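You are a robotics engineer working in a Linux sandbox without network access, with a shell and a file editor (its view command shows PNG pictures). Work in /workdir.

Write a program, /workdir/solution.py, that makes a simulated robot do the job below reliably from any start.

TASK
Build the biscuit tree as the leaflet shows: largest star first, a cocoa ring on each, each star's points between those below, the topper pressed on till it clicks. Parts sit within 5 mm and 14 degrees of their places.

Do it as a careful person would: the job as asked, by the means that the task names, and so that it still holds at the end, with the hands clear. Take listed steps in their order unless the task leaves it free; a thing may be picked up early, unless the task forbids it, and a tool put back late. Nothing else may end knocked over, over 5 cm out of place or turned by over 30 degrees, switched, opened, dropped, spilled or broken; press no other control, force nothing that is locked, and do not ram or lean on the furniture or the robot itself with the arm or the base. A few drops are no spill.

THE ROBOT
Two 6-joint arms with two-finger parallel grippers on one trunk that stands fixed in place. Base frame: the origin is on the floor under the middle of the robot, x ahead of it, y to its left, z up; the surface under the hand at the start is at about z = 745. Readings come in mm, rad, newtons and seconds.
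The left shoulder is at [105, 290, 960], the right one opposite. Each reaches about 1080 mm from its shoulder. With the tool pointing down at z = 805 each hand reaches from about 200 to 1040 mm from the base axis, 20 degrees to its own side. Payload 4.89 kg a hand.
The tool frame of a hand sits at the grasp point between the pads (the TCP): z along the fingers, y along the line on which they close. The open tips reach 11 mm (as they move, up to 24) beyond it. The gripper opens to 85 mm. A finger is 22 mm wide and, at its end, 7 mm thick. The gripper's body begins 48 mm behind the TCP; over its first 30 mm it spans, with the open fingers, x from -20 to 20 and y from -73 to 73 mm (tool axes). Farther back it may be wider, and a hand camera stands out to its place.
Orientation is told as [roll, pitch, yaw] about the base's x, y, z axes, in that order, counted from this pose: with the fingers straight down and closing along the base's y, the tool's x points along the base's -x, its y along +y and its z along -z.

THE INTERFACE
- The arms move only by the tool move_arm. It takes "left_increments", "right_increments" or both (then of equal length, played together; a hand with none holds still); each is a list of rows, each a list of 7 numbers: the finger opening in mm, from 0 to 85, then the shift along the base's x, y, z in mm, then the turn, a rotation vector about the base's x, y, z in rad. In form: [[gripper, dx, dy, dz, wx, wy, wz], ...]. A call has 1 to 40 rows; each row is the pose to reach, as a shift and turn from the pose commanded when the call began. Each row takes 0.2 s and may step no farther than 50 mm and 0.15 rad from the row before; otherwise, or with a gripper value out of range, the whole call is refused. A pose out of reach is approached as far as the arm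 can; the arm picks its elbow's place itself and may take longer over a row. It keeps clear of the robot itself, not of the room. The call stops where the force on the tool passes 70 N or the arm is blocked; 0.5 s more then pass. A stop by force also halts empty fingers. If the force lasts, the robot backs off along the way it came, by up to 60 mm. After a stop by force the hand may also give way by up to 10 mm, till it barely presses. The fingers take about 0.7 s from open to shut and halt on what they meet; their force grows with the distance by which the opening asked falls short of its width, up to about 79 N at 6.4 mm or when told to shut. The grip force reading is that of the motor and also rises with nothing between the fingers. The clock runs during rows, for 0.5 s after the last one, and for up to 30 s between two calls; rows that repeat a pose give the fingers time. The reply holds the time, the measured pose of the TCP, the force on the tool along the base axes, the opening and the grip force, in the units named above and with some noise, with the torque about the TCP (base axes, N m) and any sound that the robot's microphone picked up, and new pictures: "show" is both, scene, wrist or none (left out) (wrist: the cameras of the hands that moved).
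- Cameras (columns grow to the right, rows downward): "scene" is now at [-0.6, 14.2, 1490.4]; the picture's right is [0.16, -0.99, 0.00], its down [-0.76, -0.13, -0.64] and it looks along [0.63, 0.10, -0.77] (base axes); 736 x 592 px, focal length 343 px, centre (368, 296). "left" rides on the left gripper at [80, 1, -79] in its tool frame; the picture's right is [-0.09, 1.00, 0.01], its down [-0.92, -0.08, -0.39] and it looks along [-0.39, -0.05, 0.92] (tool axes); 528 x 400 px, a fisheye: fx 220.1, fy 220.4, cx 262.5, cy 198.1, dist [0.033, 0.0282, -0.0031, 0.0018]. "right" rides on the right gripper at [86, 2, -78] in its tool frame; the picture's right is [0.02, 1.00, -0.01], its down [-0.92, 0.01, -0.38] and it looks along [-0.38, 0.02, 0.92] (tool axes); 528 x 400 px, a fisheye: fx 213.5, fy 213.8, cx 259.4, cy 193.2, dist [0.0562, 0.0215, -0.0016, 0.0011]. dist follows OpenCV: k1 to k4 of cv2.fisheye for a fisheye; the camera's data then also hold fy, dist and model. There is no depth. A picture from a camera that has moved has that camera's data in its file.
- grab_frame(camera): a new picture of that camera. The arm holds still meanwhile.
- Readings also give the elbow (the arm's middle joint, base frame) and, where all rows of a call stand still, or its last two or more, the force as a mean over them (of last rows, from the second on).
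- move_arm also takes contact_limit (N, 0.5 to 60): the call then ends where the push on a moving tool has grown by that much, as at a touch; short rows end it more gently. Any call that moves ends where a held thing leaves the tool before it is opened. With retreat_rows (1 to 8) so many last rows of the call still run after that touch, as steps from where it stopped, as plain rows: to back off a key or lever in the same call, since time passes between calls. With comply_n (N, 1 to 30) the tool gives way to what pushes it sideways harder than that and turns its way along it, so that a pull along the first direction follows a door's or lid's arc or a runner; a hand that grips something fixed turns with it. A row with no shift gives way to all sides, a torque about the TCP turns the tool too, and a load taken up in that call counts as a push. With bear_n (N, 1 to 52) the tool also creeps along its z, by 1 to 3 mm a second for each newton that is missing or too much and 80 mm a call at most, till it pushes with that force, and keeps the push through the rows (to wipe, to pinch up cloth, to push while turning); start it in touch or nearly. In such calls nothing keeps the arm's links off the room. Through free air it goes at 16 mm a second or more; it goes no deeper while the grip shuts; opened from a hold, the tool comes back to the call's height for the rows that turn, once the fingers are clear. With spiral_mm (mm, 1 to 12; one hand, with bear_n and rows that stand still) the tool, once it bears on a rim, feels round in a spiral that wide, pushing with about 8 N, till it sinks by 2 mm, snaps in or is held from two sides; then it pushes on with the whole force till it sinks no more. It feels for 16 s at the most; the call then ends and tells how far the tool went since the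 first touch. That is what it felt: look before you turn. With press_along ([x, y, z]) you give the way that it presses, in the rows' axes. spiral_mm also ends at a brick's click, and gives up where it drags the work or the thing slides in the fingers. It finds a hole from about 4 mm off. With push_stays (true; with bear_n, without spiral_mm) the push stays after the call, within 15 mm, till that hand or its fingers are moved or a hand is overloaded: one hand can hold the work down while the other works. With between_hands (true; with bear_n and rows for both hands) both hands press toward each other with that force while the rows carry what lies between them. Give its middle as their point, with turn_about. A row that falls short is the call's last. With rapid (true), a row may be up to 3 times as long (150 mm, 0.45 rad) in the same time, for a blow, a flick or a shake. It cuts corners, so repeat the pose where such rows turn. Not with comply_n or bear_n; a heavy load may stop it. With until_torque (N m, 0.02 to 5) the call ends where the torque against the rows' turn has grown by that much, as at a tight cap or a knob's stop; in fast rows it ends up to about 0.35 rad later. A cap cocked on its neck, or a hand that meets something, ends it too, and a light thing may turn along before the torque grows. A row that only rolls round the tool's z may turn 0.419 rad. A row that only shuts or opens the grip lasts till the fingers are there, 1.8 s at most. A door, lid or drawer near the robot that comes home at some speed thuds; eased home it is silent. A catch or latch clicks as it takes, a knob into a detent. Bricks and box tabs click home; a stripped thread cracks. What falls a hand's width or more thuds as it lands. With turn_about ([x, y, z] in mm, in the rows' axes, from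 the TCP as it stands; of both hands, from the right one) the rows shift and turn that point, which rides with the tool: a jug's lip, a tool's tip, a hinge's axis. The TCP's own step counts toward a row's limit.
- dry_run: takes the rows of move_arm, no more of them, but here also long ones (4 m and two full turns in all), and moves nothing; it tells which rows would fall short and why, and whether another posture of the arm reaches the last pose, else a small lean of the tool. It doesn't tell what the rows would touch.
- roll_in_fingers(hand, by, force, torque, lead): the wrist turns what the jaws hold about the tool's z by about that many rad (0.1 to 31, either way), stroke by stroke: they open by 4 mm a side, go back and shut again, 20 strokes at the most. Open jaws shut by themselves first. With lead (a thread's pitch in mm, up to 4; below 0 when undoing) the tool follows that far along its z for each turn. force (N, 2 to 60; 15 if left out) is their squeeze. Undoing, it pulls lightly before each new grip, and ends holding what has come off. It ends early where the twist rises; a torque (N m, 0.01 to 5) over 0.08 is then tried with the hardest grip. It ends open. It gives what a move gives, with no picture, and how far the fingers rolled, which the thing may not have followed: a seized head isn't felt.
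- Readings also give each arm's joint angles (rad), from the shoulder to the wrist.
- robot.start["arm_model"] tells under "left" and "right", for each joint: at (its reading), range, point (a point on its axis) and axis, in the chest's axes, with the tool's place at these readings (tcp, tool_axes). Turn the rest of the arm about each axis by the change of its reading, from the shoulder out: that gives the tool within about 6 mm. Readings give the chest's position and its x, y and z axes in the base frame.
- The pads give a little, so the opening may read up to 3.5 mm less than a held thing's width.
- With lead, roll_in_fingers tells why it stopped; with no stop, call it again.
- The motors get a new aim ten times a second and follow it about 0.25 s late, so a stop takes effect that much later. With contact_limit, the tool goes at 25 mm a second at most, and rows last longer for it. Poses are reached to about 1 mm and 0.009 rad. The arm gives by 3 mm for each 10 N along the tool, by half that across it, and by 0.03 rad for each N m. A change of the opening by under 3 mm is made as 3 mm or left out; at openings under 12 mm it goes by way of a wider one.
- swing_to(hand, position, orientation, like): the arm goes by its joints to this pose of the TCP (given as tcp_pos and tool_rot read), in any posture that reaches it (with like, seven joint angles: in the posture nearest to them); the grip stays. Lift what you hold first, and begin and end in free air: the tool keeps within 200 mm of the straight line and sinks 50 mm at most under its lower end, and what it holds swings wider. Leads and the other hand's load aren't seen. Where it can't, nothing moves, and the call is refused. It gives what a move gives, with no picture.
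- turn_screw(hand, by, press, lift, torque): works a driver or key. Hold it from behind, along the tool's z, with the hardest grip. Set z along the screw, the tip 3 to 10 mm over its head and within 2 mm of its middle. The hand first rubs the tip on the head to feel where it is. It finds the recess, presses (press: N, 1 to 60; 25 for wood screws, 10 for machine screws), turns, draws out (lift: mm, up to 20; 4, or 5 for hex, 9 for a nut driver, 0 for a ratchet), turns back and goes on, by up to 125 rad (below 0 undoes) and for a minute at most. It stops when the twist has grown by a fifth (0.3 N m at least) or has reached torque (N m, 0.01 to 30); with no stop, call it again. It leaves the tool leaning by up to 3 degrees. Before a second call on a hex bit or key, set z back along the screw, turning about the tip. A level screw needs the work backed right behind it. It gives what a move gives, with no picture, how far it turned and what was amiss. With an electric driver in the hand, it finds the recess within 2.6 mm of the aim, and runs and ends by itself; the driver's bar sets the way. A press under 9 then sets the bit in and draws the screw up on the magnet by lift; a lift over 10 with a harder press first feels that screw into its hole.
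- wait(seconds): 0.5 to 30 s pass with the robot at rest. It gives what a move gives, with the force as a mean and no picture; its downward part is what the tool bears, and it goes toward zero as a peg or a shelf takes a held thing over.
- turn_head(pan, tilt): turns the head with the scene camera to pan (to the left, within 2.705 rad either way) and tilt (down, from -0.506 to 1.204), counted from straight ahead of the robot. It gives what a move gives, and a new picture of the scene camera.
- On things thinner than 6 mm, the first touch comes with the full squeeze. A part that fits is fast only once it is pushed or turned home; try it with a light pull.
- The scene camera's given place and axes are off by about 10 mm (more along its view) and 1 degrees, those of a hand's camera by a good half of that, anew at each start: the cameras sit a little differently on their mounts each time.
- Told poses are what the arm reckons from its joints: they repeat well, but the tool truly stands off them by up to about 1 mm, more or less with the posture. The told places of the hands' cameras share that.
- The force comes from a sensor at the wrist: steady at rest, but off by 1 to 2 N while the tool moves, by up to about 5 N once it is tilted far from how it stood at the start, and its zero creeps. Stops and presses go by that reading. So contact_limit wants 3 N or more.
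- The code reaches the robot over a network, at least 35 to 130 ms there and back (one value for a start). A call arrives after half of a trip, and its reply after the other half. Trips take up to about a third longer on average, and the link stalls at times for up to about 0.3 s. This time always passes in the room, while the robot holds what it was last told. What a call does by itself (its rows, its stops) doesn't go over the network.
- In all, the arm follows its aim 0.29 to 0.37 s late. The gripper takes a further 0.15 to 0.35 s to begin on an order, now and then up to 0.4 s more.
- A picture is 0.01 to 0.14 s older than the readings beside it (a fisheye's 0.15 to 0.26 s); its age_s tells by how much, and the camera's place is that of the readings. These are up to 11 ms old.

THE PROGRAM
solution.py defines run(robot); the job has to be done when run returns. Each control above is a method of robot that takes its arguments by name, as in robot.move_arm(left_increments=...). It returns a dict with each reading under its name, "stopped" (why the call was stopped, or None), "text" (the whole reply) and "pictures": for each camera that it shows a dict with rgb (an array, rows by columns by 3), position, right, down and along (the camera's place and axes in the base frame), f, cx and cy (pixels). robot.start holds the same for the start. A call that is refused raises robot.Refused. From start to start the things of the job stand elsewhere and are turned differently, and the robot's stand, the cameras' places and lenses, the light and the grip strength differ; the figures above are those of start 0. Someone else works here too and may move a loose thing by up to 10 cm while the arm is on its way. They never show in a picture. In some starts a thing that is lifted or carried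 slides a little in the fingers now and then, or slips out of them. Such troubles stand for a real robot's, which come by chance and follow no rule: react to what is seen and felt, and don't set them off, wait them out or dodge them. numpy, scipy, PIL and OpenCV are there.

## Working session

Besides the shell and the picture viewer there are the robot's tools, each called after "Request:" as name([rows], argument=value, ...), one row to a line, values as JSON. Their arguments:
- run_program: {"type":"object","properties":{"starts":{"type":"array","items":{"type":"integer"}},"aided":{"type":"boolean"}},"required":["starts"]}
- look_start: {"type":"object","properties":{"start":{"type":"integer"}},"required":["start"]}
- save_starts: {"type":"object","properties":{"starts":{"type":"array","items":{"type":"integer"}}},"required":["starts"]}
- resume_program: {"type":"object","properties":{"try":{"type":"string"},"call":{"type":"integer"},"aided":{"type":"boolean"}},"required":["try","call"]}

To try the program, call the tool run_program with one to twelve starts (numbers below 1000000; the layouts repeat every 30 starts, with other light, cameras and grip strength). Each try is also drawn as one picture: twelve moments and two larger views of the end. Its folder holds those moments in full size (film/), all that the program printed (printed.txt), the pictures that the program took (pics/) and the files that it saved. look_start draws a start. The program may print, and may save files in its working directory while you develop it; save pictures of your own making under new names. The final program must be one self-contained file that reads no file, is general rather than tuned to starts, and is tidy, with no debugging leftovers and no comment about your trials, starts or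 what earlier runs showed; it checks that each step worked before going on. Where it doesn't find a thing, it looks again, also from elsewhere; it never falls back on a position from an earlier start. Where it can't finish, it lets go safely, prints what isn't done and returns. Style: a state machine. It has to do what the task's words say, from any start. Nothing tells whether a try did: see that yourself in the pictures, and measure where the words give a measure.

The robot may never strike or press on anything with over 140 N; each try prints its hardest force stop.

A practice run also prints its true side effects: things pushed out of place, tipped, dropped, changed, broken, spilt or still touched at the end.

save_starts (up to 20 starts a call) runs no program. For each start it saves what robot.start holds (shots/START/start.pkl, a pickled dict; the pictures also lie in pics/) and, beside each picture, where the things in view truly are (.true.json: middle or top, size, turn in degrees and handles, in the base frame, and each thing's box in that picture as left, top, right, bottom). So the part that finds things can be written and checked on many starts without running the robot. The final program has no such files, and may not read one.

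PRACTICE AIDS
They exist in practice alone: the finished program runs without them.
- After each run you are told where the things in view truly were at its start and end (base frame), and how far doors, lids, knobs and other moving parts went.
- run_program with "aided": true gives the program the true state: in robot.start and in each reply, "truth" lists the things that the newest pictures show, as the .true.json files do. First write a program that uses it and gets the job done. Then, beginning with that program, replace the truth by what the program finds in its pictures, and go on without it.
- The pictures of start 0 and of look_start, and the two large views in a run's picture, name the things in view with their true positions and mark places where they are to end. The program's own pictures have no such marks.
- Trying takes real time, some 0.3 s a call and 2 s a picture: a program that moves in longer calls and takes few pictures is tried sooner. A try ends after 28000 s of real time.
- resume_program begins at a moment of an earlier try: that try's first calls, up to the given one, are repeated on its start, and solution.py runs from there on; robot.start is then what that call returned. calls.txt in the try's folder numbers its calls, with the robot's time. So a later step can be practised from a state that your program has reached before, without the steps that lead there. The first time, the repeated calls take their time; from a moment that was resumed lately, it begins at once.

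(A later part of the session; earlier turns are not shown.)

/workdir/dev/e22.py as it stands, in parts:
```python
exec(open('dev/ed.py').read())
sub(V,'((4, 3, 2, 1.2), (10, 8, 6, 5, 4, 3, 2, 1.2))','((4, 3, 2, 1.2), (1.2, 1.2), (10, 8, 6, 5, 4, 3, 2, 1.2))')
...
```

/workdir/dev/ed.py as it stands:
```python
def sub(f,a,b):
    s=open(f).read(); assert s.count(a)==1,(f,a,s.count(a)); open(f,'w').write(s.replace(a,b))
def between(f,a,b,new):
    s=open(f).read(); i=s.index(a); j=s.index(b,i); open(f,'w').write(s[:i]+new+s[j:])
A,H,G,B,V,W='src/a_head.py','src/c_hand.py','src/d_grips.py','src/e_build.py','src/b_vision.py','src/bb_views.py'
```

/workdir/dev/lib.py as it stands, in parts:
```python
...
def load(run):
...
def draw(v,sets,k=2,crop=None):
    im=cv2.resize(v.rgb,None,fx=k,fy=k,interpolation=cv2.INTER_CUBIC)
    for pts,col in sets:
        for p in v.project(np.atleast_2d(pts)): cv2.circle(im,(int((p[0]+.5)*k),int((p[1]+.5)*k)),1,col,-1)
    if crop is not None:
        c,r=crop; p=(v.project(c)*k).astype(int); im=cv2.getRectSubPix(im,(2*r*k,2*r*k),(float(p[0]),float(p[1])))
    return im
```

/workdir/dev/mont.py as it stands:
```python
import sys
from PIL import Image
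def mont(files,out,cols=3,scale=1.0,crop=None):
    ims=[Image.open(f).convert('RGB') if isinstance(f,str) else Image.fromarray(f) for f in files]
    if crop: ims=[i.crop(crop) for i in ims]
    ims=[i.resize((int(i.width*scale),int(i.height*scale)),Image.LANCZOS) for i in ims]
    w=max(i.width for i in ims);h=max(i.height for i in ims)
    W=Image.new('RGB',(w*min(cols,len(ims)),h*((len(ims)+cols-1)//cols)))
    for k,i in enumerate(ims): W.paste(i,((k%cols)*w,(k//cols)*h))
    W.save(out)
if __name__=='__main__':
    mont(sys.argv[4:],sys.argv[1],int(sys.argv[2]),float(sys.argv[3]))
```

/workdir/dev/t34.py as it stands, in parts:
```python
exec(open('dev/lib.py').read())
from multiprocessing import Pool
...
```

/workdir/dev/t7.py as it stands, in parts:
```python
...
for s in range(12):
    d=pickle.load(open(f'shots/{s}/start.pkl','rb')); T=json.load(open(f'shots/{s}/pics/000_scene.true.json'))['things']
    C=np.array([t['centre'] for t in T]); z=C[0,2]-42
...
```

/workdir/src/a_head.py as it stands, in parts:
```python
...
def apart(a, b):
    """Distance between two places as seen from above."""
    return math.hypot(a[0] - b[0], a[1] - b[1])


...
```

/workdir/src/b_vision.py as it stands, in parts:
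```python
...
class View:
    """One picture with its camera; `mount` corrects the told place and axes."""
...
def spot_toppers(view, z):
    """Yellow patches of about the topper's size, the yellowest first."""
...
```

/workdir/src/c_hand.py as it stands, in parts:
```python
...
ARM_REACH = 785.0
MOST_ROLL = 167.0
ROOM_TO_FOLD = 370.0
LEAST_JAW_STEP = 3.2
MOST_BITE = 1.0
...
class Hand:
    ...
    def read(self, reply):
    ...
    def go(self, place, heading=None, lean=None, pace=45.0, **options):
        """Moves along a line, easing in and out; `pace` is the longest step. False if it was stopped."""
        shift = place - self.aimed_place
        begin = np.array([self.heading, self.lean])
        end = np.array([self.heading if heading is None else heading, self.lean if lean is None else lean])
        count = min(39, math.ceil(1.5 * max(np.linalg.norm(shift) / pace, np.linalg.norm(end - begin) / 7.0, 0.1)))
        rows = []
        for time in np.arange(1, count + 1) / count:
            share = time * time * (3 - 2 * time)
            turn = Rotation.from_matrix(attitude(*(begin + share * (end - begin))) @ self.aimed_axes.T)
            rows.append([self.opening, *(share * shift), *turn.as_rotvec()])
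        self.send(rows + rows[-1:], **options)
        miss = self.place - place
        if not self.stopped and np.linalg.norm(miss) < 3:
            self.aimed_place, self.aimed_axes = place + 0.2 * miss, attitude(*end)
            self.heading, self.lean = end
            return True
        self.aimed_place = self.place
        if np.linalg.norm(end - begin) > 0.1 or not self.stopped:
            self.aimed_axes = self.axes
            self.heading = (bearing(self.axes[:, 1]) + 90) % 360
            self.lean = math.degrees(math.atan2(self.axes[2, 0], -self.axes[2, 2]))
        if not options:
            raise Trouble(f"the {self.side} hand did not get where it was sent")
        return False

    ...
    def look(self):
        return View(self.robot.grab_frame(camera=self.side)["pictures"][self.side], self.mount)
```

Request:
run_program(starts=[12,13,14,15,16,17,18,19,20,21,22,23])

```text
start 12: the program ran to its end; ended at 2057 s after 1150 calls; force stops 0; side effects: none; picture: runs/021_start12/film.png
truly, at the start (base frame, mm): iced star biscuit middle [594.0, 171.0, 789.0], turned 69.0 degrees; cocoa ring biscuit middle [557.0, 365.0, 789.0], turned -107.0 degrees; iced star biscuit middle [753.0, 259.0, 789.0], turned -44.0 degrees; cocoa ring biscuit middle [538.0, 307.0, 789.0], turned -107.0 degrees; iced star biscuit middle [677.0, -272.0, 789.0], turned -105.0 degrees; cocoa ring biscuit middle [520.0, 249.0, 789.0], turned -107.0 degrees; iced star biscuit middle [715.0, 124.0, 789.0], turned -37.0 degrees; cocoa ring biscuit middle [489.0, 150.0, 789.0], turned -107.0 degrees; iced star biscuit middle [636.0, 311.0, 789.0], turned -12.0 degrees; cocoa ring biscuit middle [463.0, -268.0, 789.0], turned -82.0 degrees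; iced star biscuit middle [576.0, -372.0, 789.0], turned -104.0 degrees; cocoa ring biscuit middle [471.0, -325.0, 789.0], turned -82.0 degrees; iced star biscuit middle [558.0, -270.0, 789.0], turned -16.0 degrees; cocoa ring biscuit middle [479.0, -381.0, 789.0], turned -82.0 degrees; iced star biscuit middle [697.0, -378.0, 789.0], turned -5.0 degrees; cocoa ring biscuit middle [487.0, -438.0, 789.0], turned -82.0 degrees
truly, at the end (base frame, mm): iced star biscuit middle [664.0, -81.0, 770.0], turned 86.0 degrees; cocoa ring biscuit middle [665.0, -81.0, 913.0], turned -112.0 degrees; iced star biscuit middle [664.0, -82.0, 787.0], turned -65.0 degrees; cocoa ring biscuit middle [664.0, -81.0, 879.0], turned -112.0 degrees; iced star biscuit middle [665.0, -81.0, 804.0], turned -94.0 degrees; iced star biscuit middle [665.0, -81.0, 820.0], turned -65.0 degrees; iced star biscuit middle [665.0, -81.0, 837.0], turned -35.0 degrees; iced star biscuit middle [665.0, -82.0, 854.0], turned -125.0 degrees; iced star biscuit middle [665.0, -82.0, 870.0], turned -34.0 degrees; iced star biscuit middle [665.0, -81.0, 887.0], turned -4.0 degrees; cocoa ring biscuit middle [664.0, -82.0, 862.0], turned -77.0 degrees; iced star biscuit middle [664.0, -81.0, 904.0], turned 25.0 degrees; cocoa ring biscuit middle [665.0, -82.0, 896.0], turned -77.0 degrees; marzipan topper middle [581.0, -475.0, 765.0], turned -48.0 degrees; small star board middle [596.0, -364.0, 769.0], turned -82.0 degrees; large star board middle [646.0, 219.0, 769.0], turned -107.0 degrees
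STAND_TOPPER: row 19 steps farther than a row can; nothing moved
STAND_TOPPER: row 18 steps farther than a row can; nothing moved
STAND_TOPPER: row 18 steps farther than a row can; nothing moved
STAND_TOPPER: row 18 steps farther than a row can; nothing moved
STAND_TOPPER: row 18 steps farther than a row can; nothing moved
STAND_TOPPER: row 18 steps farther than a row can; nothing moved
STAND_TOPPER: row 18 steps farther than a row can; nothing moved
STAND_TOPPER: row 18 steps farther than a row can; nothing moved
STAND_TOPPER: row 18 steps farther than a row can; nothing moved
Not done: 0 biscuits are not on the tree, and the topper has not clicked.

start 13: the program ran to its end; ended at 1538 s after 877 calls; force stops 0; side effects: none; picture: runs/021_start13/film.png
truly, at the start (base frame, mm): iced star biscuit middle [747.0, 413.0, 791.0], turned -171.0 degrees; cocoa ring biscuit middle [526.0, 499.0, 791.0], turned -100.0 degrees; iced star biscuit middle [591.0, 299.0, 791.0], turned 130.0 degrees; cocoa ring biscuit middle [514.0, 435.0, 791.0], turned -100.0 degrees; iced star biscuit middle [654.0, -156.0, 791.0], turned -175.0 degrees; cocoa ring biscuit middle [502.0, 371.0, 791.0], turned -100.0 degrees; iced star biscuit middle [529.0, -241.0, 791.0], turned 26.0 degrees; cocoa ring biscuit middle [482.0, 263.0, 791.0], turned -100.0 degrees; iced star biscuit middle [617.0, 452.0, 791.0], turned -48.0 degrees; cocoa ring biscuit middle [431.0, -110.0, 791.0], turned -92.0 degrees; iced star biscuit middle [724.0, 265.0, 791.0], turned 91.0 degrees; cocoa ring biscuit middle [429.0, -171.0, 791.0], turned -92.0 degrees; iced star biscuit middle [531.0, -131.0, 791.0], turned -26.0 degrees; cocoa ring biscuit middle [426.0, -232.0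, 791.0], turned -92.0 degrees; iced star biscuit middle [655.0, -271.0, 791.0], turned -18.0 degrees; cocoa ring biscuit middle [424.0, -293.0, 791.0], turned -92.0 degrees
truly, at the end (base frame, mm): iced star biscuit middle [630.0, 42.0, 771.0], turned 143.0 degrees; cocoa ring biscuit middle [629.0, 43.0, 922.0], turned -114.0 degrees; iced star biscuit middle [630.0, 42.0, 789.0], turned 114.0 degrees; cocoa ring biscuit middle [629.0, 42.0, 886.0], turned -114.0 degrees; iced star biscuit middle [630.0, 43.0, 806.0], turned -156.0 degrees; iced star biscuit middle [629.0, 43.0, 824.0], turned 53.0 degrees; iced star biscuit middle [629.0, 42.0, 842.0], turned -36.0 degrees; iced star biscuit middle [629.0, 43.0, 860.0], turned 113.0 degrees; iced star biscuit middle [630.0, 42.0, 878.0], turned -36.0 degrees; iced star biscuit middle [630.0, 43.0, 895.0], turned -66.0 degrees; iced star biscuit middle [630.0, 43.0, 913.0], turned -37.0 degrees; cocoa ring biscuit middle [630.0, 42.0, 904.0], turned -124.0 degrees; marzipan topper middle [629.0, 42.0, 954.0], turned 83.0 degrees; small star board middle [551.0, -237.0, 769.0], turned -92.0 degrees; large star board middle [640.0, 356.0, 769.0], turned -100.0 degrees; salt shaker middle [832.0, -276.0, 797.0], turned 59.0 degrees
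The tree is built and the topper has clicked.

start 14: the program ran to its end; ended at 1508 s after 874 calls; force stops 0; side effects: none; picture: runs/021_start14/film.png
truly, at the start (base frame, mm): iced star biscuit middle [630.0, 318.0, 782.0], turned -138.0 degrees; cocoa ring biscuit middle [402.0, 329.0, 782.0], turned -82.0 degrees; iced star biscuit middle [522.0, 166.0, 782.0], turned 169.0 degrees; cocoa ring biscuit middle [410.0, 267.0, 782.0], turned -82.0 degrees; iced star biscuit middle [655.0, 175.0, 782.0], turned 27.0 degrees; cocoa ring biscuit middle [419.0, 205.0, 782.0], turned -82.0 degrees; iced star biscuit middle [474.0, -330.0, 782.0], turned -106.0 degrees; cocoa ring biscuit middle [434.0, 100.0, 782.0], turned -82.0 degrees; iced star biscuit middle [605.0, -264.0, 782.0], turned 34.0 degrees; cocoa ring biscuit middle [397.0, -192.0, 782.0], turned -100.0 degrees; iced star biscuit middle [499.0, 314.0, 782.0], turned -49.0 degrees; cocoa ring biscuit middle [387.0, -250.0, 782.0], turned -100.0 degrees; iced star biscuit middle [489.0, -224.0, 782.0], turned -62.0 degrees; cocoa ring biscuit middle [377.0, -308.0, 782.0], turned -100.0 degrees; iced star biscuit middle [591.0, -374.0, 782.0], turned -47.0 degrees; cocoa ring biscuit middle [367.0, -366.0, 782.0], turned -100.0 degrees
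truly, at the end (base frame, mm): iced star biscuit middle [556.0, -69.0, 763.0], turned 148.0 degrees; cocoa ring biscuit middle [555.0, -69.0, 909.0], turned -63.0 degrees; iced star biscuit middle [555.0, -69.0, 780.0], turned 179.0 degrees; cocoa ring biscuit middle [556.0, -69.0, 874.0], turned -63.0 degrees; iced star biscuit middle [556.0, -69.0, 797.0], turned 30.0 degrees; iced star biscuit middle [556.0, -69.0, 814.0], turned -121.0 degrees; iced star biscuit middle [556.0, -69.0, 831.0], turned 29.0 degrees; iced star biscuit middle [555.0, -69.0, 848.0], turned -1.0 degrees; iced star biscuit middle [556.0, -69.0, 866.0], turned -91.0 degrees; iced star biscuit middle [556.0, -68.0, 883.0], turned -61.0 degrees; iced star biscuit middle [556.0, -68.0, 900.0], turned -31.0 degrees; cocoa ring biscuit middle [556.0, -69.0, 891.0], turned 47.0 degrees; marzipan topper middle [556.0, -69.0, 940.0], turned 89.0 degrees; small star board middle [496.0, -328.0, 761.0], turned -100.0 degrees; large star board middle [550.0, 233.0, 761.0], turned -82.0 degrees; marble tree stand middle [556.0, -69.0, 834.0], turned -36.0 degrees
The tree is built and the topper has clicked.

start 15: the program ran to its end; ended at 1480 s after 857 calls; force stops 0; side effects: none; picture: runs/021_start15/film.png
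truly, at the start (base frame, mm): iced star biscuit middle [523.0, 311.0, 778.0], turned 58.0 degrees; cocoa ring biscuit middle [431.0, 488.0, 778.0], turned -91.0 degrees; iced star biscuit middle [652.0, 442.0, 778.0], turned -179.0 degrees; cocoa ring biscuit middle [430.0, 426.0, 778.0], turned -91.0 degrees; iced star biscuit middle [648.0, -121.0, 778.0], turned 158.0 degrees; cocoa ring biscuit middle [429.0, 365.0, 778.0], turned -91.0 degrees; iced star biscuit middle [654.0, 299.0, 778.0], turned -78.0 degrees; cocoa ring biscuit middle [427.0, 260.0, 778.0], turned -91.0 degrees; iced star biscuit middle [524.0, 458.0, 778.0], turned -148.0 degrees; cocoa ring biscuit middle [451.0, -30.0, 778.0], turned -105.0 degrees; iced star biscuit middle [514.0, -173.0, 778.0], turned 131.0 degrees; cocoa ring biscuit middle [436.0, -86.0, 778.0], turned -105.0 degrees; iced star biscuit middle [539.0, -71.0, 778.0], turned 96.0 degrees; cocoa ring biscuit middle [421.0, -142.0, 778.0], turned -105.0 degrees; iced star biscuit middle [624.0, -228.0, 778.0], turned -28.0 degrees; cocoa ring biscuit middle [405.0, -198.0, 778.0], turned 91.0 degrees
truly, at the end (base frame, mm): iced star biscuit middle [568.0, 83.0, 759.0], turned 82.0 degrees; cocoa ring biscuit middle [569.0, 83.0, 903.0], turned -71.0 degrees; iced star biscuit middle [569.0, 83.0, 775.0], turned 172.0 degrees; cocoa ring biscuit middle [569.0, 83.0, 868.0], turned -71.0 degrees; iced star biscuit middle [568.0, 83.0, 792.0], turned 141.0 degrees; iced star biscuit middle [569.0, 83.0, 809.0], turned -68.0 degrees; iced star biscuit middle [569.0, 83.0, 826.0], turned -98.0 degrees; iced star biscuit middle [569.0, 83.0, 843.0], turned 112.0 degrees; iced star biscuit middle [568.0, 83.0, 860.0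], turned 82.0 degrees; iced star biscuit middle [569.0, 83.0, 877.0], turned -68.0 degrees; iced star biscuit middle [568.0, 83.0, 894.0], turned -38.0 degrees; cocoa ring biscuit middle [568.0, 84.0, 886.0], turned -125.0 degrees; marzipan topper middle [569.0, 83.0, 933.0], turned -99.0 degrees; small star board middle [535.0, -174.0, 757.0], turned -105.0 degrees; large star board middle [560.0, 372.0, 757.0], turned -91.0 degrees; marble tree stand middle [569.0, 83.0, 829.0], turned -85.0 degrees
The tree is built and the topper has clicked.

start 16: the program ran to its end; ended at 1524 s after 876 calls; force stops 0; side effects: none; picture: runs/021_start16/film.png
truly, at the start (base frame, mm): iced star biscuit middle [645.0, 336.0, 791.0], turned 137.0 degrees; cocoa ring biscuit middle [446.0, 430.0, 791.0], turned -104.0 degrees; iced star biscuit middle [493.0, 240.0, 791.0], turned 74.0 degrees; cocoa ring biscuit middle [431.0, 371.0, 791.0], turned -104.0 degrees; iced star biscuit middle [615.0, 200.0, 791.0], turned -113.0 degrees; cocoa ring biscuit middle [416.0, 313.0, 791.0], turned -104.0 degrees; iced star biscuit middle [621.0, -293.0, 791.0], turned 139.0 degrees; cocoa ring biscuit middle [390.0, 214.0, 791.0], turned -104.0 degrees; iced star biscuit middle [527.0, 380.0, 791.0], turned 93.0 degrees; cocoa ring biscuit middle [422.0, -222.0, 791.0], turned -100.0 degrees; iced star biscuit middle [495.0, -355.0, 791.0], turned -43.0 degrees; cocoa ring biscuit middle [412.0, -278.0, 791.0], turned -100.0 degrees; iced star biscuit middle [510.0, -254.0, 791.0], turned -34.0 degrees; cocoa ring biscuit middle [402.0, -334.0, 791.0], turned -100.0 degrees; iced star biscuit middle [607.0, -399.0, 791.0], turned -23.0 degrees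; cocoa ring biscuit middle [392.0, -389.0, 791.0], turned -100.0 degrees
truly, at the end (base frame, mm): iced star biscuit middle [540.0, -35.0, 772.0], turned 77.0 degrees; cocoa ring biscuit middle [541.0, -36.0, 913.0], turned -120.0 degrees; iced star biscuit middle [540.0, -36.0, 789.0], turned 48.0 degrees; cocoa ring biscuit middle [540.0, -36.0, 879.0], turned -120.0 degrees; iced star biscuit middle [540.0, -36.0, 805.0], turned -102.0 degrees; iced star biscuit middle [540.0, -35.0, 822.0], turned 168.0 degrees; iced star biscuit middle [540.0, -35.0, 838.0], turned 78.0 degrees; iced star biscuit middle [540.0, -35.0, 855.0], turned -72.0 degrees; iced star biscuit middle [541.0, -36.0, 871.0], turned -43.0 degrees; iced star biscuit middle [540.0, -36.0, 888.0], turned -71.0 degrees; cocoa ring biscuit middle [540.0, -35.0, 863.0], turned -130.0 degrees; iced star biscuit middle [540.0, -35.0, 904.0], turned 18.0 degrees; cocoa ring biscuit middle [540.0, -36.0, 896.0], turned -130.0 degrees; marzipan topper middle [540.0, -36.0, 942.0], turned -103.0 degrees; small star board middle [516.0, -354.0, 771.0], turned -100.0 degrees; large star board middle [542.0, 290.0, 771.0], turned -104.0 degrees
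LOCATE: the left hand did not get where it was sent
The tree is built and the topper has clicked.

start 17: the program ran to its end; ended at 1470 s after 865 calls; force stops 0; side effects: none; picture: runs/021_start17/film.png
truly, at the start (base frame, mm): iced star biscuit middle [762.0, 295.0, 780.0], turned -110.0 degrees; cocoa ring biscuit middle [552.0, 362.0, 780.0], turned -97.0 degrees; iced star biscuit middle [624.0, 180.0, 780.0], turned -112.0 degrees; cocoa ring biscuit middle [545.0, 302.0, 780.0], turned -97.0 degrees; iced star biscuit middle [586.0, -307.0, 780.0], turned -38.0 degrees; cocoa ring biscuit middle [538.0, 242.0, 780.0], turned -97.0 degrees; iced star biscuit middle [710.0, -239.0, 780.0], turned -133.0 degrees; cocoa ring biscuit middle [526.0, 140.0, 780.0], turned -97.0 degrees; iced star biscuit middle [750.0, 156.0, 780.0], turned 147.0 degrees; cocoa ring biscuit middle [508.0, -177.0, 780.0], turned -98.0 degrees; iced star biscuit middle [639.0, 324.0, 780.0], turned -32.0 degrees; cocoa ring biscuit middle [500.0, -233.0, 780.0], turned -98.0 degrees; iced star biscuit middle [598.0, -205.0, 780.0], turned -32.0 degrees; cocoa ring biscuit middle [492.0, -289.0, 780.0], turned -98.0 degrees; iced star biscuit middle [700.0, -346.0, 780.0], turned -5.0 degrees; cocoa ring biscuit middle [484.0, -345.0, 780.0], turned -98.0 degrees
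truly, at the end (base frame, mm): iced star biscuit middle [678.0, -40.0, 762.0], turned -97.0 degrees; cocoa ring biscuit middle [679.0, -41.0, 902.0], turned -115.0 degrees; iced star biscuit middle [678.0, -40.0, 778.0], turned -127.0 degrees; cocoa ring biscuit middle [678.0, -41.0, 869.0], turned -114.0 degrees; iced star biscuit middle [678.0, -40.0, 795.0], turned -37.0 degrees; iced star biscuit middle [679.0, -40.0, 811.0], turned -127.0 degrees; iced star biscuit middle [679.0, -40.0, 828.0], turned 142.0 degrees; iced star biscuit middle [679.0, -40.0, 844.0], turned -7.0 degrees; iced star biscuit middle [678.0, -41.0, 861.0], turned -37.0 degrees; iced star biscuit middle [678.0, -40.0, 877.0], turned -7.0 degrees; iced star biscuit middle [678.0, -40.0, 894.0], turned 23.0 degrees; cocoa ring biscuit middle [678.0, -40.0, 886.0], turned -125.0 degrees; marzipan topper middle [678.0, -40.0, 932.0], turned 83.0 degrees; small star board middle [607.0, -305.0, 760.0], turned -98.0 degrees; large star board middle [666.0, 236.0, 760.0], turned -97.0 degrees; marble tree stand middle [678.0, -40.0, 830.0], turned -42.0 degrees
The tree is built and the topper has clicked.

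start 18: the program ran to its end; ended at 1352 s after 820 calls; force stops 0; side effects: none; picture: runs/021_start18/film.png
truly, at the start (base frame, mm): iced star biscuit middle [497.0, 282.0, 798.0], turned -60.0 degrees; cocoa ring biscuit middle [414.0, 470.0, 798.0], turned -95.0 degrees; iced star biscuit middle [638.0, 408.0, 798.0], turned -31.0 degrees; cocoa ring biscuit middle [409.0, 407.0, 798.0], turned -95.0 degrees; iced star biscuit middle [631.0, 261.0, 798.0], turned -76.0 degrees; cocoa ring biscuit middle [403.0, 343.0, 798.0], turned -95.0 degrees; iced star biscuit middle [591.0, -174.0, 798.0], turned -66.0 degrees; cocoa ring biscuit middle [395.0, 236.0, 798.0], turned -95.0 degrees; iced star biscuit middle [481.0, -273.0, 798.0], turned -40.0 degrees; cocoa ring biscuit middle [369.0, -159.0, 798.0], turned -84.0 degrees; iced star biscuit middle [507.0, 433.0, 798.0], turned -174.0 degrees; cocoa ring biscuit middle [374.0, -218.0, 798.0], turned -84.0 degrees; iced star biscuit middle [468.0, -166.0, 798.0], turned -18.0 degrees; cocoa ring biscuit middle [380.0, -278.0, 798.0], turned -84.0 degrees; iced star biscuit middle [607.0, -286.0, 798.0], turned -124.0 degrees; cocoa ring biscuit middle [386.0, -337.0, 798.0], turned -84.0 degrees
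truly, at the end (base frame, mm): iced star biscuit middle [573.0, 61.0, 779.0], turned -90.0 degrees; cocoa ring biscuit middle [573.0, 60.0, 892.0], turned -107.0 degrees; iced star biscuit middle [573.0, 60.0, 796.0], turned -59.0 degrees; iced star biscuit middle [573.0, 60.0, 814.0], turned -90.0 degrees; iced star biscuit middle [572.0, 61.0, 831.0], turned -59.0 degrees; iced star biscuit middle [572.0, 61.0, 848.0], turned -90.0 degrees; iced star biscuit middle [573.0, 60.0, 866.0], turned -120.0 degrees; iced star biscuit middle [572.0, 61.0, 883.0], turned -29.0 degrees; iced star biscuit middle [572.0, 60.0, 901.0], turned -119.0 degrees; cocoa ring biscuit middle [572.0, 61.0, 910.0], turned -117.0 degrees; iced star biscuit middle [572.0, 61.0, 918.0], turned -90.0 degrees; cocoa ring biscuit middle [573.0, 61.0, 927.0], turned -117.0 degrees; marzipan topper middle [573.0, 61.0, 958.0], turned 93.0 degrees; small star board middle [502.0, -266.0, 777.0], turned -84.0 degrees; large star board middle [539.0, 342.0, 777.0], turned -95.0 degrees; salt shaker middle [576.0, 643.0, 806.0], turned 152.0 degrees
The tree is built and the topper has clicked.

start 19: the program ran to its end; ended at 1377 s after 797 calls; force stops 0; side effects: none; picture: runs/021_start19/film.png
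truly, at the start (base frame, mm): iced star biscuit middle [651.0, 407.0, 794.0], turned 179.0 degrees; cocoa ring biscuit middle [431.0, 417.0, 794.0], turned -82.0 degrees; iced star biscuit middle [547.0, 261.0, 794.0], turned -31.0 degrees; cocoa ring biscuit middle [440.0, 358.0, 794.0], turned -82.0 degrees; iced star biscuit middle [726.0, -253.0, 794.0], turned -62.0 degrees; cocoa ring biscuit middle [448.0, 298.0, 794.0], turned -82.0 degrees; iced star biscuit middle [675.0, 270.0, 794.0], turned -39.0 degrees; cocoa ring biscuit middle [463.0, 197.0, 794.0], turned -82.0 degrees; iced star biscuit middle [622.0, -347.0, 794.0], turned 52.0 degrees; cocoa ring biscuit middle [515.0, -239.0, 794.0], turned -84.0 degrees; iced star biscuit middle [525.0, 403.0, 794.0], turned -27.0 degrees; cocoa ring biscuit middle [521.0, -295.0, 794.0], turned -84.0 degrees; iced star biscuit middle [609.0, -246.0, 794.0], turned -18.0 degrees; cocoa ring biscuit middle [526.0, -351.0, 794.0], turned -84.0 degrees; iced star biscuit middle [741.0, -359.0, 794.0], turned 93.0 degrees; cocoa ring biscuit middle [532.0, -408.0, 794.0], turned -84.0 degrees
truly, at the end (base frame, mm): iced star biscuit middle [640.0, -1.0, 775.0], turned 96.0 degrees; cocoa ring biscuit middle [639.0, -1.0, 899.0], turned -11.0 degrees; iced star biscuit middle [640.0, -1.0, 792.0], turned -53.0 degrees; iced star biscuit middle [640.0, -1.0, 808.0], turned -84.0 degrees; iced star biscuit middle [640.0, -1.0, 825.0], turned -53.0 degrees; iced star biscuit middle [639.0, -1.0, 841.0], turned 37.0 degrees; iced star biscuit middle [640.0, -1.0, 858.0], turned 7.0 degrees; iced star biscuit middle [640.0, -2.0, 874.0], turned -23.0 degrees; iced star biscuit middle [640.0, -2.0, 891.0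], turned 67.0 degrees; cocoa ring biscuit middle [640.0, -1.0, 883.0], turned -66.0 degrees; iced star biscuit middle [639.0, -2.0, 907.0], turned 37.0 degrees; cocoa ring biscuit middle [640.0, -1.0, 916.0], turned -65.0 degrees; marzipan topper middle [640.0, -1.0, 945.0], turned -84.0 degrees; small star board middle [642.0, -340.0, 774.0], turned -84.0 degrees; large star board middle [573.0, 326.0, 774.0], turned -82.0 degrees; green towel middle [779.0, -578.0, 779.0], its own corners [[814.0, -536.0, 757.0], [675.0, -622.0, 780.0], [798.0, -519.0, 754.0], [925.0, -552.0, 758.0]], 16% lying open
The tree is built and the topper has clicked.

start 20: the program ran to its end; ended at 1419 s after 815 calls; force stops 0; side effects: none; picture: runs/021_start20/film.png
truly, at the start (base frame, mm): iced star biscuit middle [683.0, 376.0, 785.0], turned -99.0 degrees; cocoa ring biscuit middle [457.0, 404.0, 785.0], turned -86.0 degrees; iced star biscuit middle [564.0, 234.0, 785.0], turned 45.0 degrees; cocoa ring biscuit middle [461.0, 342.0, 785.0], turned -86.0 degrees; iced star biscuit middle [619.0, -313.0, 785.0], turned -76.0 degrees; cocoa ring biscuit middle [465.0, 280.0, 785.0], turned -86.0 degrees; iced star biscuit middle [697.0, 233.0, 785.0], turned 101.0 degrees; cocoa ring biscuit middle [472.0, 175.0, 785.0], turned -86.0 degrees; iced star biscuit middle [553.0, 381.0, 785.0], turned -89.0 degrees; cocoa ring biscuit middle [416.0, -234.0, 785.0], turned -102.0 degrees; iced star biscuit middle [487.0, -373.0, 785.0], turned -133.0 degrees; cocoa ring biscuit middle [404.0, -291.0, 785.0], turned -102.0 degrees; iced star biscuit middle [506.0, -270.0, 785.0], turned -21.0 degrees; cocoa ring biscuit middle [392.0, -348.0,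 785.0], turned -102.0 degrees; iced star biscuit middle [601.0, -422.0, 785.0], turned -59.0 degrees; cocoa ring biscuit middle [380.0, -405.0, 785.0], turned -102.0 degrees
truly, at the end (base frame, mm): iced star biscuit middle [580.0, -60.0, 766.0], turned -154.0 degrees; cocoa ring biscuit middle [581.0, -60.0, 911.0], turned -112.0 degrees; iced star biscuit middle [580.0, -61.0, 783.0], turned 56.0 degrees; cocoa ring biscuit middle [580.0, -60.0, 877.0], turned -66.0 degrees; iced star biscuit middle [580.0, -60.0, 800.0], turned -95.0 degrees; iced star biscuit middle [580.0, -60.0, 817.0], turned 116.0 degrees; iced star biscuit middle [580.0, -60.0, 834.0], turned -94.0 degrees; iced star biscuit middle [579.0, -61.0, 851.0], turned 176.0 degrees; iced star biscuit middle [580.0, -60.0, 868.0], turned -34.0 degrees; iced star biscuit middle [580.0, -60.0, 885.0], turned -64.0 degrees; iced star biscuit middle [580.0, -60.0, 902.0], turned -34.0 degrees; cocoa ring biscuit middle [579.0, -61.0, 894.0], turned -95.0 degrees; marzipan topper middle [580.0, -60.0, 941.0], turned -95.0 degrees; small star board middle [509.0, -373.0, 764.0], turned -102.0 degrees; large star board middle [597.0, 298.0, 764.0], turned -86.0 degrees; marble tree stand middle [580.0, -60.0, 836.0], turned -128.0 degrees
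The tree is built and the topper has clicked.

start 21: the program ran to its end; ended at 1398 s after 837 calls; force stops 0; side effects: none; picture: runs/021_start21/film.png
truly, at the start (base frame, mm): iced star biscuit middle [555.0, 451.0, 788.0], turned 143.0 degrees; cocoa ring biscuit middle [324.0, 472.0, 788.0], turned -84.0 degrees; iced star biscuit middle [439.0, 302.0, 788.0], turned -73.0 degrees; cocoa ring biscuit middle [330.0, 409.0, 788.0], turned -84.0 degrees; iced star biscuit middle [646.0, -99.0, 788.0], turned 77.0 degrees; cocoa ring biscuit middle [337.0, 346.0, 788.0], turned -84.0 degrees; iced star biscuit middle [529.0, -189.0, 788.0], turned -131.0 degrees; cocoa ring biscuit middle [347.0, 239.0, 788.0], turned -84.0 degrees; iced star biscuit middle [574.0, 305.0, 788.0], turned 52.0 degrees; cocoa ring biscuit middle [426.0, -67.0, 788.0], turned -89.0 degrees; iced star biscuit middle [422.0, 453.0, 788.0], turned 85.0 degrees; cocoa ring biscuit middle [427.0, -127.0, 788.0], turned 68.0 degrees; iced star biscuit middle [524.0, -82.0, 788.0], turned 94.0 degrees; cocoa ring biscuit middle [428.0, -187.0, 788.0], turned -170.0 degrees; iced star biscuit middle [654.0, -211.0, 788.0], turned -177.0 degrees; cocoa ring biscuit middle [430.0, -246.0, 788.0], turned -89.0 degrees
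truly, at the end (base frame, mm): iced star biscuit middle [520.0, 110.0, 769.0], turned 153.0 degrees; cocoa ring biscuit middle [520.0, 110.0, 899.0], turned -59.0 degrees; iced star biscuit middle [520.0, 110.0, 786.0], turned -57.0 degrees; iced star biscuit middle [519.0, 111.0, 803.0], turned 94.0 degrees; iced star biscuit middle [519.0, 110.0, 821.0], turned -117.0 degrees; iced star biscuit middle [520.0, 110.0, 838.0], turned 93.0 degrees; iced star biscuit middle [520.0, 110.0, 856.0], turned 124.0 degrees; iced star biscuit middle [519.0, 110.0, 873.0], turned 94.0 degrees; iced star biscuit middle [518.0, 111.0, 890.0], turned -177.0 degrees; cocoa ring biscuit middle [519.0, 111.0, 882.0], turned -114.0 degrees; iced star biscuit middle [519.0, 110.0, 908.0], turned 153.0 degrees; cocoa ring biscuit middle [519.0, 110.0, 917.0], turned -114.0 degrees; marzipan topper middle [519.0, 110.0, 948.0], turned 94.0 degrees; small star board middle [550.0, -184.0, 767.0], turned -89.0 degrees; large star board middle [470.0, 369.0, 767.0], turned -84.0 degrees; marble tree stand middle [519.0, 110.0, 840.0], turned -96.0 degrees
The tree is built and the topper has clicked.

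start 22: the program ran to its end; ended at 1393 s after 873 calls; force stops 0; side effects: none; picture: runs/021_start22/film.png
truly, at the start (base frame, mm): iced star biscuit middle [547.0, 443.0, 782.0], turned -49.0 degrees; cocoa ring biscuit middle [330.0, 480.0, 782.0], turned -89.0 degrees; iced star biscuit middle [427.0, 310.0, 782.0], turned 56.0 degrees; cocoa ring biscuit middle [331.0, 419.0, 782.0], turned -89.0 degrees; iced star biscuit middle [631.0, -122.0, 782.0], turned 148.0 degrees; cocoa ring biscuit middle [333.0, 359.0, 782.0], turned -89.0 degrees; iced star biscuit middle [518.0, -206.0, 782.0], turned 79.0 degrees; cocoa ring biscuit middle [335.0, 257.0, 782.0], turned -93.0 degrees; iced star biscuit middle [555.0, 303.0, 782.0], turned 169.0 degrees; cocoa ring biscuit middle [422.0, -88.0, 782.0], turned -90.0 degrees; iced star biscuit middle [422.0, 454.0, 782.0], turned -34.0 degrees; cocoa ring biscuit middle [422.0, -145.0, 782.0], turned -90.0 degrees; iced star biscuit middle [515.0, -104.0, 782.0], turned 120.0 degrees; cocoa ring biscuit middle [422.0, -202.0, 782.0], turned -90.0 degrees; iced star biscuit middle [636.0, -229.0, 782.0], turned -29.0 degrees; cocoa ring biscuit middle [422.0, -258.0, 782.0], turned -90.0 degrees
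truly, at the end (base frame, mm): iced star biscuit middle [540.0, 83.0, 764.0], turned -29.0 degrees; cocoa ring biscuit middle [540.0, 84.0, 904.0], turned -62.0 degrees; iced star biscuit middle [540.0, 84.0, 780.0], turned 61.0 degrees; cocoa ring biscuit middle [540.0, 83.0, 871.0], turned -61.0 degrees; iced star biscuit middle [540.0, 84.0, 797.0], turned 150.0 degrees; iced star biscuit middle [541.0, 83.0, 813.0], turned 61.0 degrees; iced star biscuit middle [540.0, 84.0, 830.0], turned 151.0 degrees; iced star biscuit middle [540.0, 84.0, 846.0], turned 1.0 degrees; iced star biscuit middle [540.0, 83.0, 863.0], turned 151.0 degrees; iced star biscuit middle [541.0, 83.0, 879.0], turned -59.0 degrees; iced star biscuit middle [541.0, 83.0, 896.0], turned 151.0 degrees; cocoa ring biscuit middle [540.0, 83.0, 888.0], turned -117.0 degrees; marzipan topper middle [540.0, 83.0, 934.0], turned 89.0 degrees; small star board middle [538.0, -202.0, 762.0], turned -90.0 degrees; large star board middle [461.0, 371.0, 762.0], turned -89.0 degrees; marble tree stand middle [540.0, 83.0, 832.0], turned -72.0 degrees
The tree is built and the topper has clicked.

start 23: the program ran to its end; ended at 1522 s after 852 calls; force stops 0; side effects: none; picture: runs/021_start23/film.png
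truly, at the start (base frame, mm): iced star biscuit middle [627.0, 450.0, 787.0], turned -133.0 degrees; cocoa ring biscuit middle [406.0, 428.0, 787.0], turned -73.0 degrees; iced star biscuit middle [545.0, 289.0, 787.0], turned 97.0 degrees; cocoa ring biscuit middle [424.0, 370.0, 787.0], turned -73.0 degrees; iced star biscuit middle [672.0, 317.0, 787.0], turned 114.0 degrees; cocoa ring biscuit middle [441.0, 311.0, 787.0], turned -73.0 degrees; iced star biscuit middle [502.0, 427.0, 787.0], turned 17.0 degrees; cocoa ring biscuit middle [471.0, 213.0, 787.0], turned -166.0 degrees; iced star biscuit middle [697.0, -235.0, 787.0], turned -36.0 degrees; cocoa ring biscuit middle [486.0, -210.0, 787.0], turned -87.0 degrees; iced star biscuit middle [587.0, -324.0, 787.0], turned 39.0 degrees; cocoa ring biscuit middle [488.0, -266.0, 787.0], turned -87.0 degrees; iced star biscuit middle [580.0, -221.0, 787.0], turned -21.0 degrees; cocoa ring biscuit middle [491.0, -323.0, 787.0], turned -87.0 degrees; iced star biscuit middle [707.0, -342.0, 787.0], turned -10.0 degrees; cocoa ring biscuit middle [493.0, -380.0, 787.0], turned -87.0 degrees
truly, at the end (base frame, mm): iced star biscuit middle [597.0, 32.0, 768.0], turned 159.0 degrees; cocoa ring biscuit middle [597.0, 31.0, 893.0], turned -53.0 degrees; iced star biscuit middle [597.0, 32.0, 785.0], turned 70.0 degrees; cocoa ring biscuit middle [597.0, 32.0, 860.0], turned -53.0 degrees; iced star biscuit middle [597.0, 32.0, 802.0], turned 99.0 degrees; iced star biscuit middle [597.0, 32.0, 818.0], turned 9.0 degrees; iced star biscuit middle [597.0, 31.0, 835.0], turned -20.0 degrees; iced star biscuit middle [597.0, 31.0, 852.0], turned 10.0 degrees; iced star biscuit middle [597.0, 32.0, 868.0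], turned -20.0 degrees; iced star biscuit middle [597.0, 32.0, 885.0], turned -51.0 degrees; cocoa ring biscuit middle [596.0, 31.0, 877.0], turned -108.0 degrees; iced star biscuit middle [596.0, 32.0, 902.0], turned -20.0 degrees; cocoa ring biscuit middle [597.0, 31.0, 910.0], turned -108.0 degrees; marzipan topper middle [597.0, 32.0, 940.0], turned 99.0 degrees; small star board middle [608.0, -318.0, 767.0], turned -87.0 degrees; large star board middle [562.0, 357.0, 767.0], turned -73.0 degrees
The tree is built and the topper has clicked.
```

```bash
cd /workdir; grep -n -B12 -A3 wait runs/021_start16/calls.txt; ls runs/021_start16/pics | grep png | tr '\n' ' ' | cut -c1-600; echo; grep -n -B24 -A3 -m1 wait runs/021_start12/calls.txt; grep -c . runs/021_start12/calls.txt; grep -n grab runs/021_start12/calls.txt | sed -n 125,150p | tr '\n' ';'
```

```text
43-43 83.4 s move_arm
44-44 83.5 s grab_frame
45-45 86.7 s move_arm
46-46 86.8 s grab_frame
47-47 90.9 s move_arm
48-48 91.0 s grab_frame
49-49 106.6 s move_arm
50-50 110.3 s move_arm
51-51 113.4 s move_arm
52-52 113.5 s grab_frame
53-53 117.3 s move_arm
54-54 118.4 s move_arm
55:55 119.9 s wait
56-56 121.0 s move_arm
57-57 122.4 s move_arm
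58-58 126.1 s move_arm
000_left.png 000_right.png 000_scene.png 001_left.png 002_right.png 003_scene.png 009_left.png 011_left.png 014_left.png 016_left.png 019_left.png 021_left.png 024_left.png 027_left.png 029_left.png 032_left.png 033_right.png 036_right.png 039_right.png 041_right.png 044_right.png 046_right.png 051_right.png 054_right.png 056_right.png 059_right.png 065_left.png 073_left.png 076_left.png 080_left.png 083_left.png 085_left.png 088_left.png 092_right.png 094_right.png 096_right.png 099_right.png 103_left.png 106_left.png 129_left.png 134_left.png 136_left.png 138_left.png 144_left.png 149_right.

804-804 1334.2 s move_arm
805-805 1334.2 s grab_frame
806-806 1337.1 s move_arm
807-807 1341.2 s move_arm
808-808 1343.1 s move_arm
809-809 1350.5 s move_arm
810-810 1351.6 s move_arm
811-811 1352.7 s move_arm
812-812 1354.4 s move_arm
813-813 1355.9 s move_arm
814-814 1357.6 s move_arm
815-815 1359.1 s move_arm
816-816 1360.8 s move_arm
817-817 1362.3 s move_arm
818-818 1364.0 s move_arm
819-819 1365.6 s move_arm
820-820 1367.3 s move_arm
821-821 1368.5 s move_arm
822-822 1370.2 s move_arm
823-823 1371.8 s move_arm
824-824 1373.5 s move_arm
825-825 1375.0 s move_arm
826-826 1376.7 s move_arm
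827-827 1378.8 s move_arm
828:828 1380.4 s wait
829-829 1382.3 s move_arm
830-830 1383.4 s move_arm
831-831 1385.5 s move_arm
1141
701:701 1169.4 s grab_frame;705:705 1176.7 s grab_frame;707:707 1178.9 s grab_frame;712:712 1187.4 s grab_frame;714:714 1188.8 s grab_frame;717:717 1194.3 s grab_frame;749:749 1243.6 s grab_frame;753:753 1250.6 s grab_frame;755:755 1253.0 s grab_frame;760:760 1261.1 s grab_frame;764:764 1268.1 s grab_frame;767:767 1274.1 s grab_frame;779:779 1292.0 s grab_frame;783:783 1299.3 s grab_frame;785:785 1301.5 s grab_frame;790:790 1309.2 s grab_frame;794:794 1314.5 s grab_frame;796:796 1318.3 s grab_frame;798:798 1321.4 s grab_frame;800:800 1325.6 s grab_frame;803:803 1331.5 s grab_frame;805:805 1334.2 s grab_frame;838:838 1401.3 s grab_frame;840:840 1405.0 s grab_frame;842:842 1408.2 s grab_frame;844:844 1412.3 s grab_frame;
```

View /workdir/runs/021_start12/film.png

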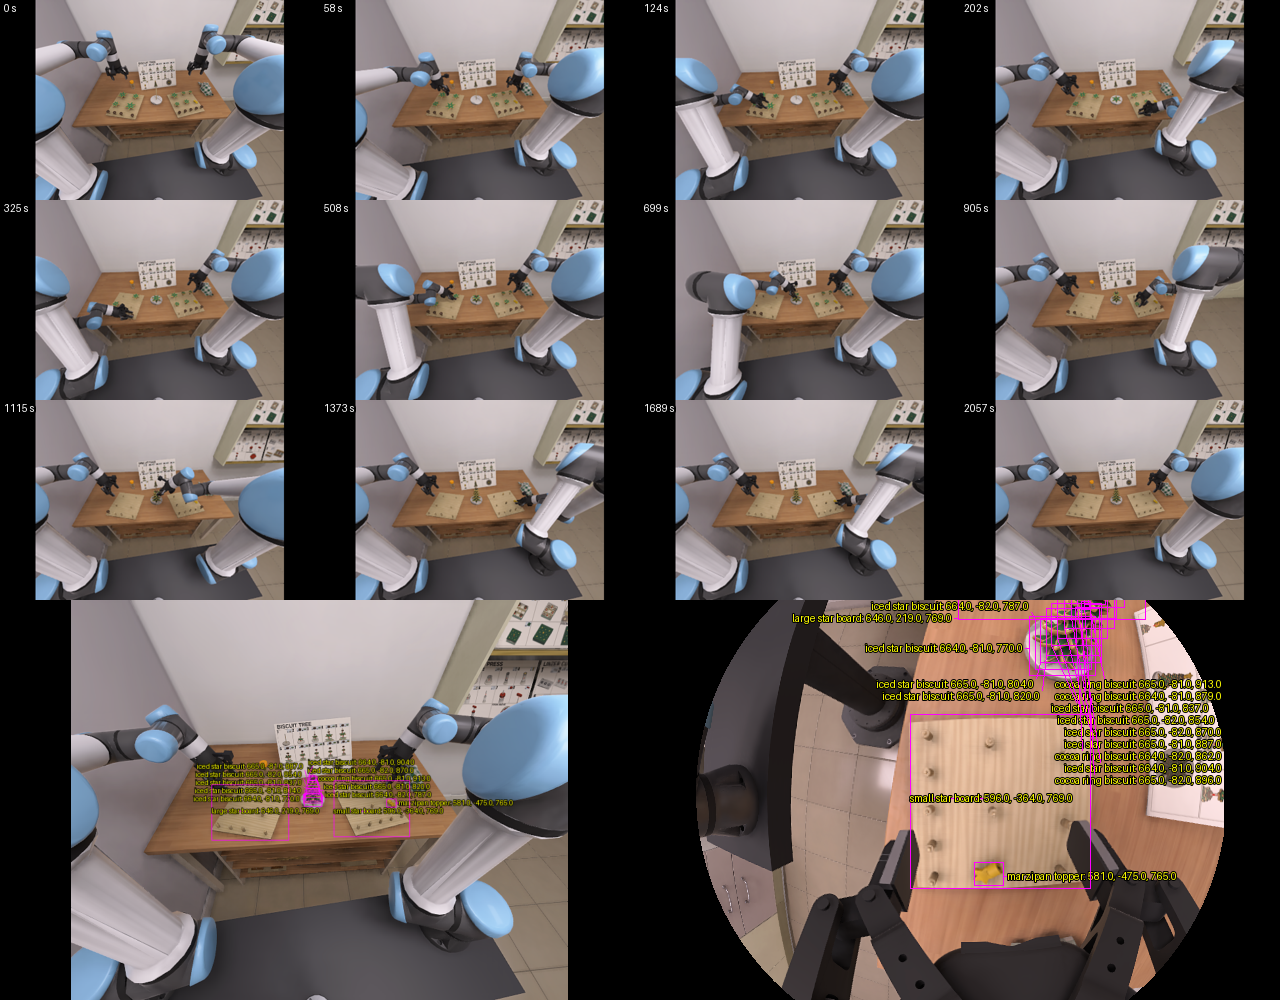

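```bash
cd /workdir && cat > dev/e23.py <<'E'
exec(open('dev/ed.py').read())
sub(H,'MOST_ROLL = 167.0\n','MOST_ROLL = 167.0\nLONGEST_TURN = 150.0\n')
sub(H,'''        count = min(39, math''','''        if np.linalg.norm(end - begin) > LONGEST_TURN:
            halfway = (place - shift / 2, *(begin + end) / 2)
            return self.go(*halfway, pace, **options) and self.go(place, *end, pace, **options)
        count = min(39, math''')
E
python3 dev/e23.py; ls shots; python3 - <<'E'
import json,glob
for f in glob.glob('/workdir/shots/2/pics/*.true.json'):
    j=json.load(open(f)); j=j if isinstance(j,list) else j.get('things',j)
    print(f,[t for t in j if 'topper' in t['name']])
E
```

```text
0
1
10
11
2
3
4
5
6
7
8
9
/workdir/shots/2/pics/000_scene.true.json []
/workdir/shots/2/pics/000_right.true.json []
/workdir/shots/2/pics/000_left.true.json []
```

Request:
save_starts(starts=[42,43,44,45,46,47,48,49,50,51,52,53,60,61,62,63,64,65,66,67])

```text
shots/42: start.pkl, pics/000_scene.true.json, pics/000_right.true.json, pics/000_left.true.json
shots/43: start.pkl, pics/000_scene.true.json, pics/000_right.true.json, pics/000_left.true.json
shots/44: start.pkl, pics/000_scene.true.json, pics/000_right.true.json, pics/000_left.true.json
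shots/45: start.pkl, pics/000_scene.true.json, pics/000_right.true.json, pics/000_left.true.json
shots/46: start.pkl, pics/000_scene.true.json, pics/000_right.true.json, pics/000_left.true.json
shots/47: start.pkl, pics/000_scene.true.json, pics/000_right.true.json, pics/000_left.true.json
shots/48: start.pkl, pics/000_scene.true.json, pics/000_right.true.json, pics/000_left.true.json
shots/49: start.pkl, pics/000_scene.true.json, pics/000_right.true.json, pics/000_left.true.json
shots/50: start.pkl, pics/000_scene.true.json, pics/000_right.true.json, pics/000_left.true.json
shots/51: start.pkl, pics/000_scene.true.json, pics/000_right.true.json, pics/000_left.true.json
shots/52: start.pkl, pics/000_scene.true.json, pics/000_right.true.json, pics/000_left.true.json
shots/53: start.pkl, pics/000_scene.true.json, pics/000_right.true.json, pics/000_left.true.json
shots/60: start.pkl, pics/000_scene.true.json, pics/000_right.true.json, pics/000_left.true.json
shots/61: start.pkl, pics/000_scene.true.json, pics/000_right.true.json, pics/000_left.true.json
shots/62: start.pkl, pics/000_scene.true.json, pics/000_right.true.json, pics/000_left.true.json
shots/63: start.pkl, pics/000_scene.true.json, pics/000_right.true.json, pics/000_left.true.json
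shots/64: start.pkl, pics/000_scene.true.json, pics/000_right.true.json, pics/000_left.true.json
shots/65: start.pkl, pics/000_scene.true.json, pics/000_right.true.json, pics/000_left.true.json
shots/66: start.pkl, pics/000_scene.true.json, pics/000_right.true.json, pics/000_left.true.json
shots/67: start.pkl, pics/000_scene.true.json, pics/000_right.true.json, pics/000_left.true.json
```

```bash
cd /workdir && cat > dev/t35.py <<'E'
exec(open('dev/lib.py').read())
def cam(f):
    j=json.load(open(f[:-3]+'json')); j['rgb']=np.array(Image.open(f).convert('RGB')); return j
ims=[]
for s in map(int,sys.argv[1:]):
    st=pickle.load(open(f'shots/{s}/start.pkl','rb'))
    T=[]
    for f in glob.glob(f'shots/{s}/pics/*.true.json'):
        j=json.load(open(f)); T+=j if isinstance(j,list) else j['things']
    r=min((t for t in T if 'ring' in t['name']),key=lambda t:t['centre'][1])
    guess=np.array(r['centre'])+[100,-20,-12]
    best=None
    for k in('right','scene'):
        v=View(st['pictures'][k]); sp=[p for p in spot_toppers(v,guess[2]) if apart(p.top,guess)<70]
        if sp: best=(v,sp[0].top); break
    v,p=best or (v,guess)
    im=draw(v,[],6,(p,20)); cv2.putText(im,f'{s} {k}',(2,16),0,0.6,(0,0,255),2); ims.append(im)
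mont(ims,'v/a.png',7)
E
python3 dev/t35.py 0 1 2 3 4 5 6 60 61 62 63 64 65 66 67 42 43 44 45 46 47 48 49 50 51 52 53; grep -h "  topper" runs/0{19,20}_*/out.txt | sed 's/array//g' | awk '{print}' | grep -v " 1\.  *\])" | cut -c1-110
```

```text
1326.2 #767   topper (([ 576.95, -296.93,    0.9 ]), ([-0.,  0.,  1.]))
1259.8 #743   topper (([ 539.68, -336.01,    1.04]), ([0., 0., 1.]))
1409.2 #836   topper (([ 693.94, -324.48,   15.6 ]), ([-0.05, -0.97, -0.25]))
1497.5 #872   topper (([ 685.29, -168.38,    0.89]), ([0., 0., 1.]))
1295.8 #765   topper (([ 599.2 , -393.38,   15.3 ]), ([-0.19,  0.96, -0.21]))
1211.7 #738   topper (([ 496.07, -278.15,   14.67]), ([ 0.16,  0.96, -0.22]))
1240.4 #770   topper (([ 571.46, -322.75,    1.28]), ([-0.,  0.,  1.]))
1219.8 #705   topper (([ 575.14, -381.77,    1.71]), ([0., 0., 1.]))
1139.5 #713   topper (([ 577.15, -500.42,   14.86]), ([ 0.77, -0.59, -0.24]))
1458.9 #842   topper (([ 576.63, -297.53,    0.93]), ([ 0., -0.,  1.]))
1365.7 #814   topper (([ 693.89, -324.18,   16.61]), ([-0.04, -0.97, -0.25]))
1308.7 #796   topper (([ 574.94, -245.49,    1.42]), ([-0., -0.,  1.]))
1504.6 #869   topper (([ 599.2 , -393.16,   16.28]), ([-0.19,  0.96, -0.23]))
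1380.1 #829   topper (([ 496.16, -278.22,   15.65]), ([ 0.16,  0.96, -0.22]))
```

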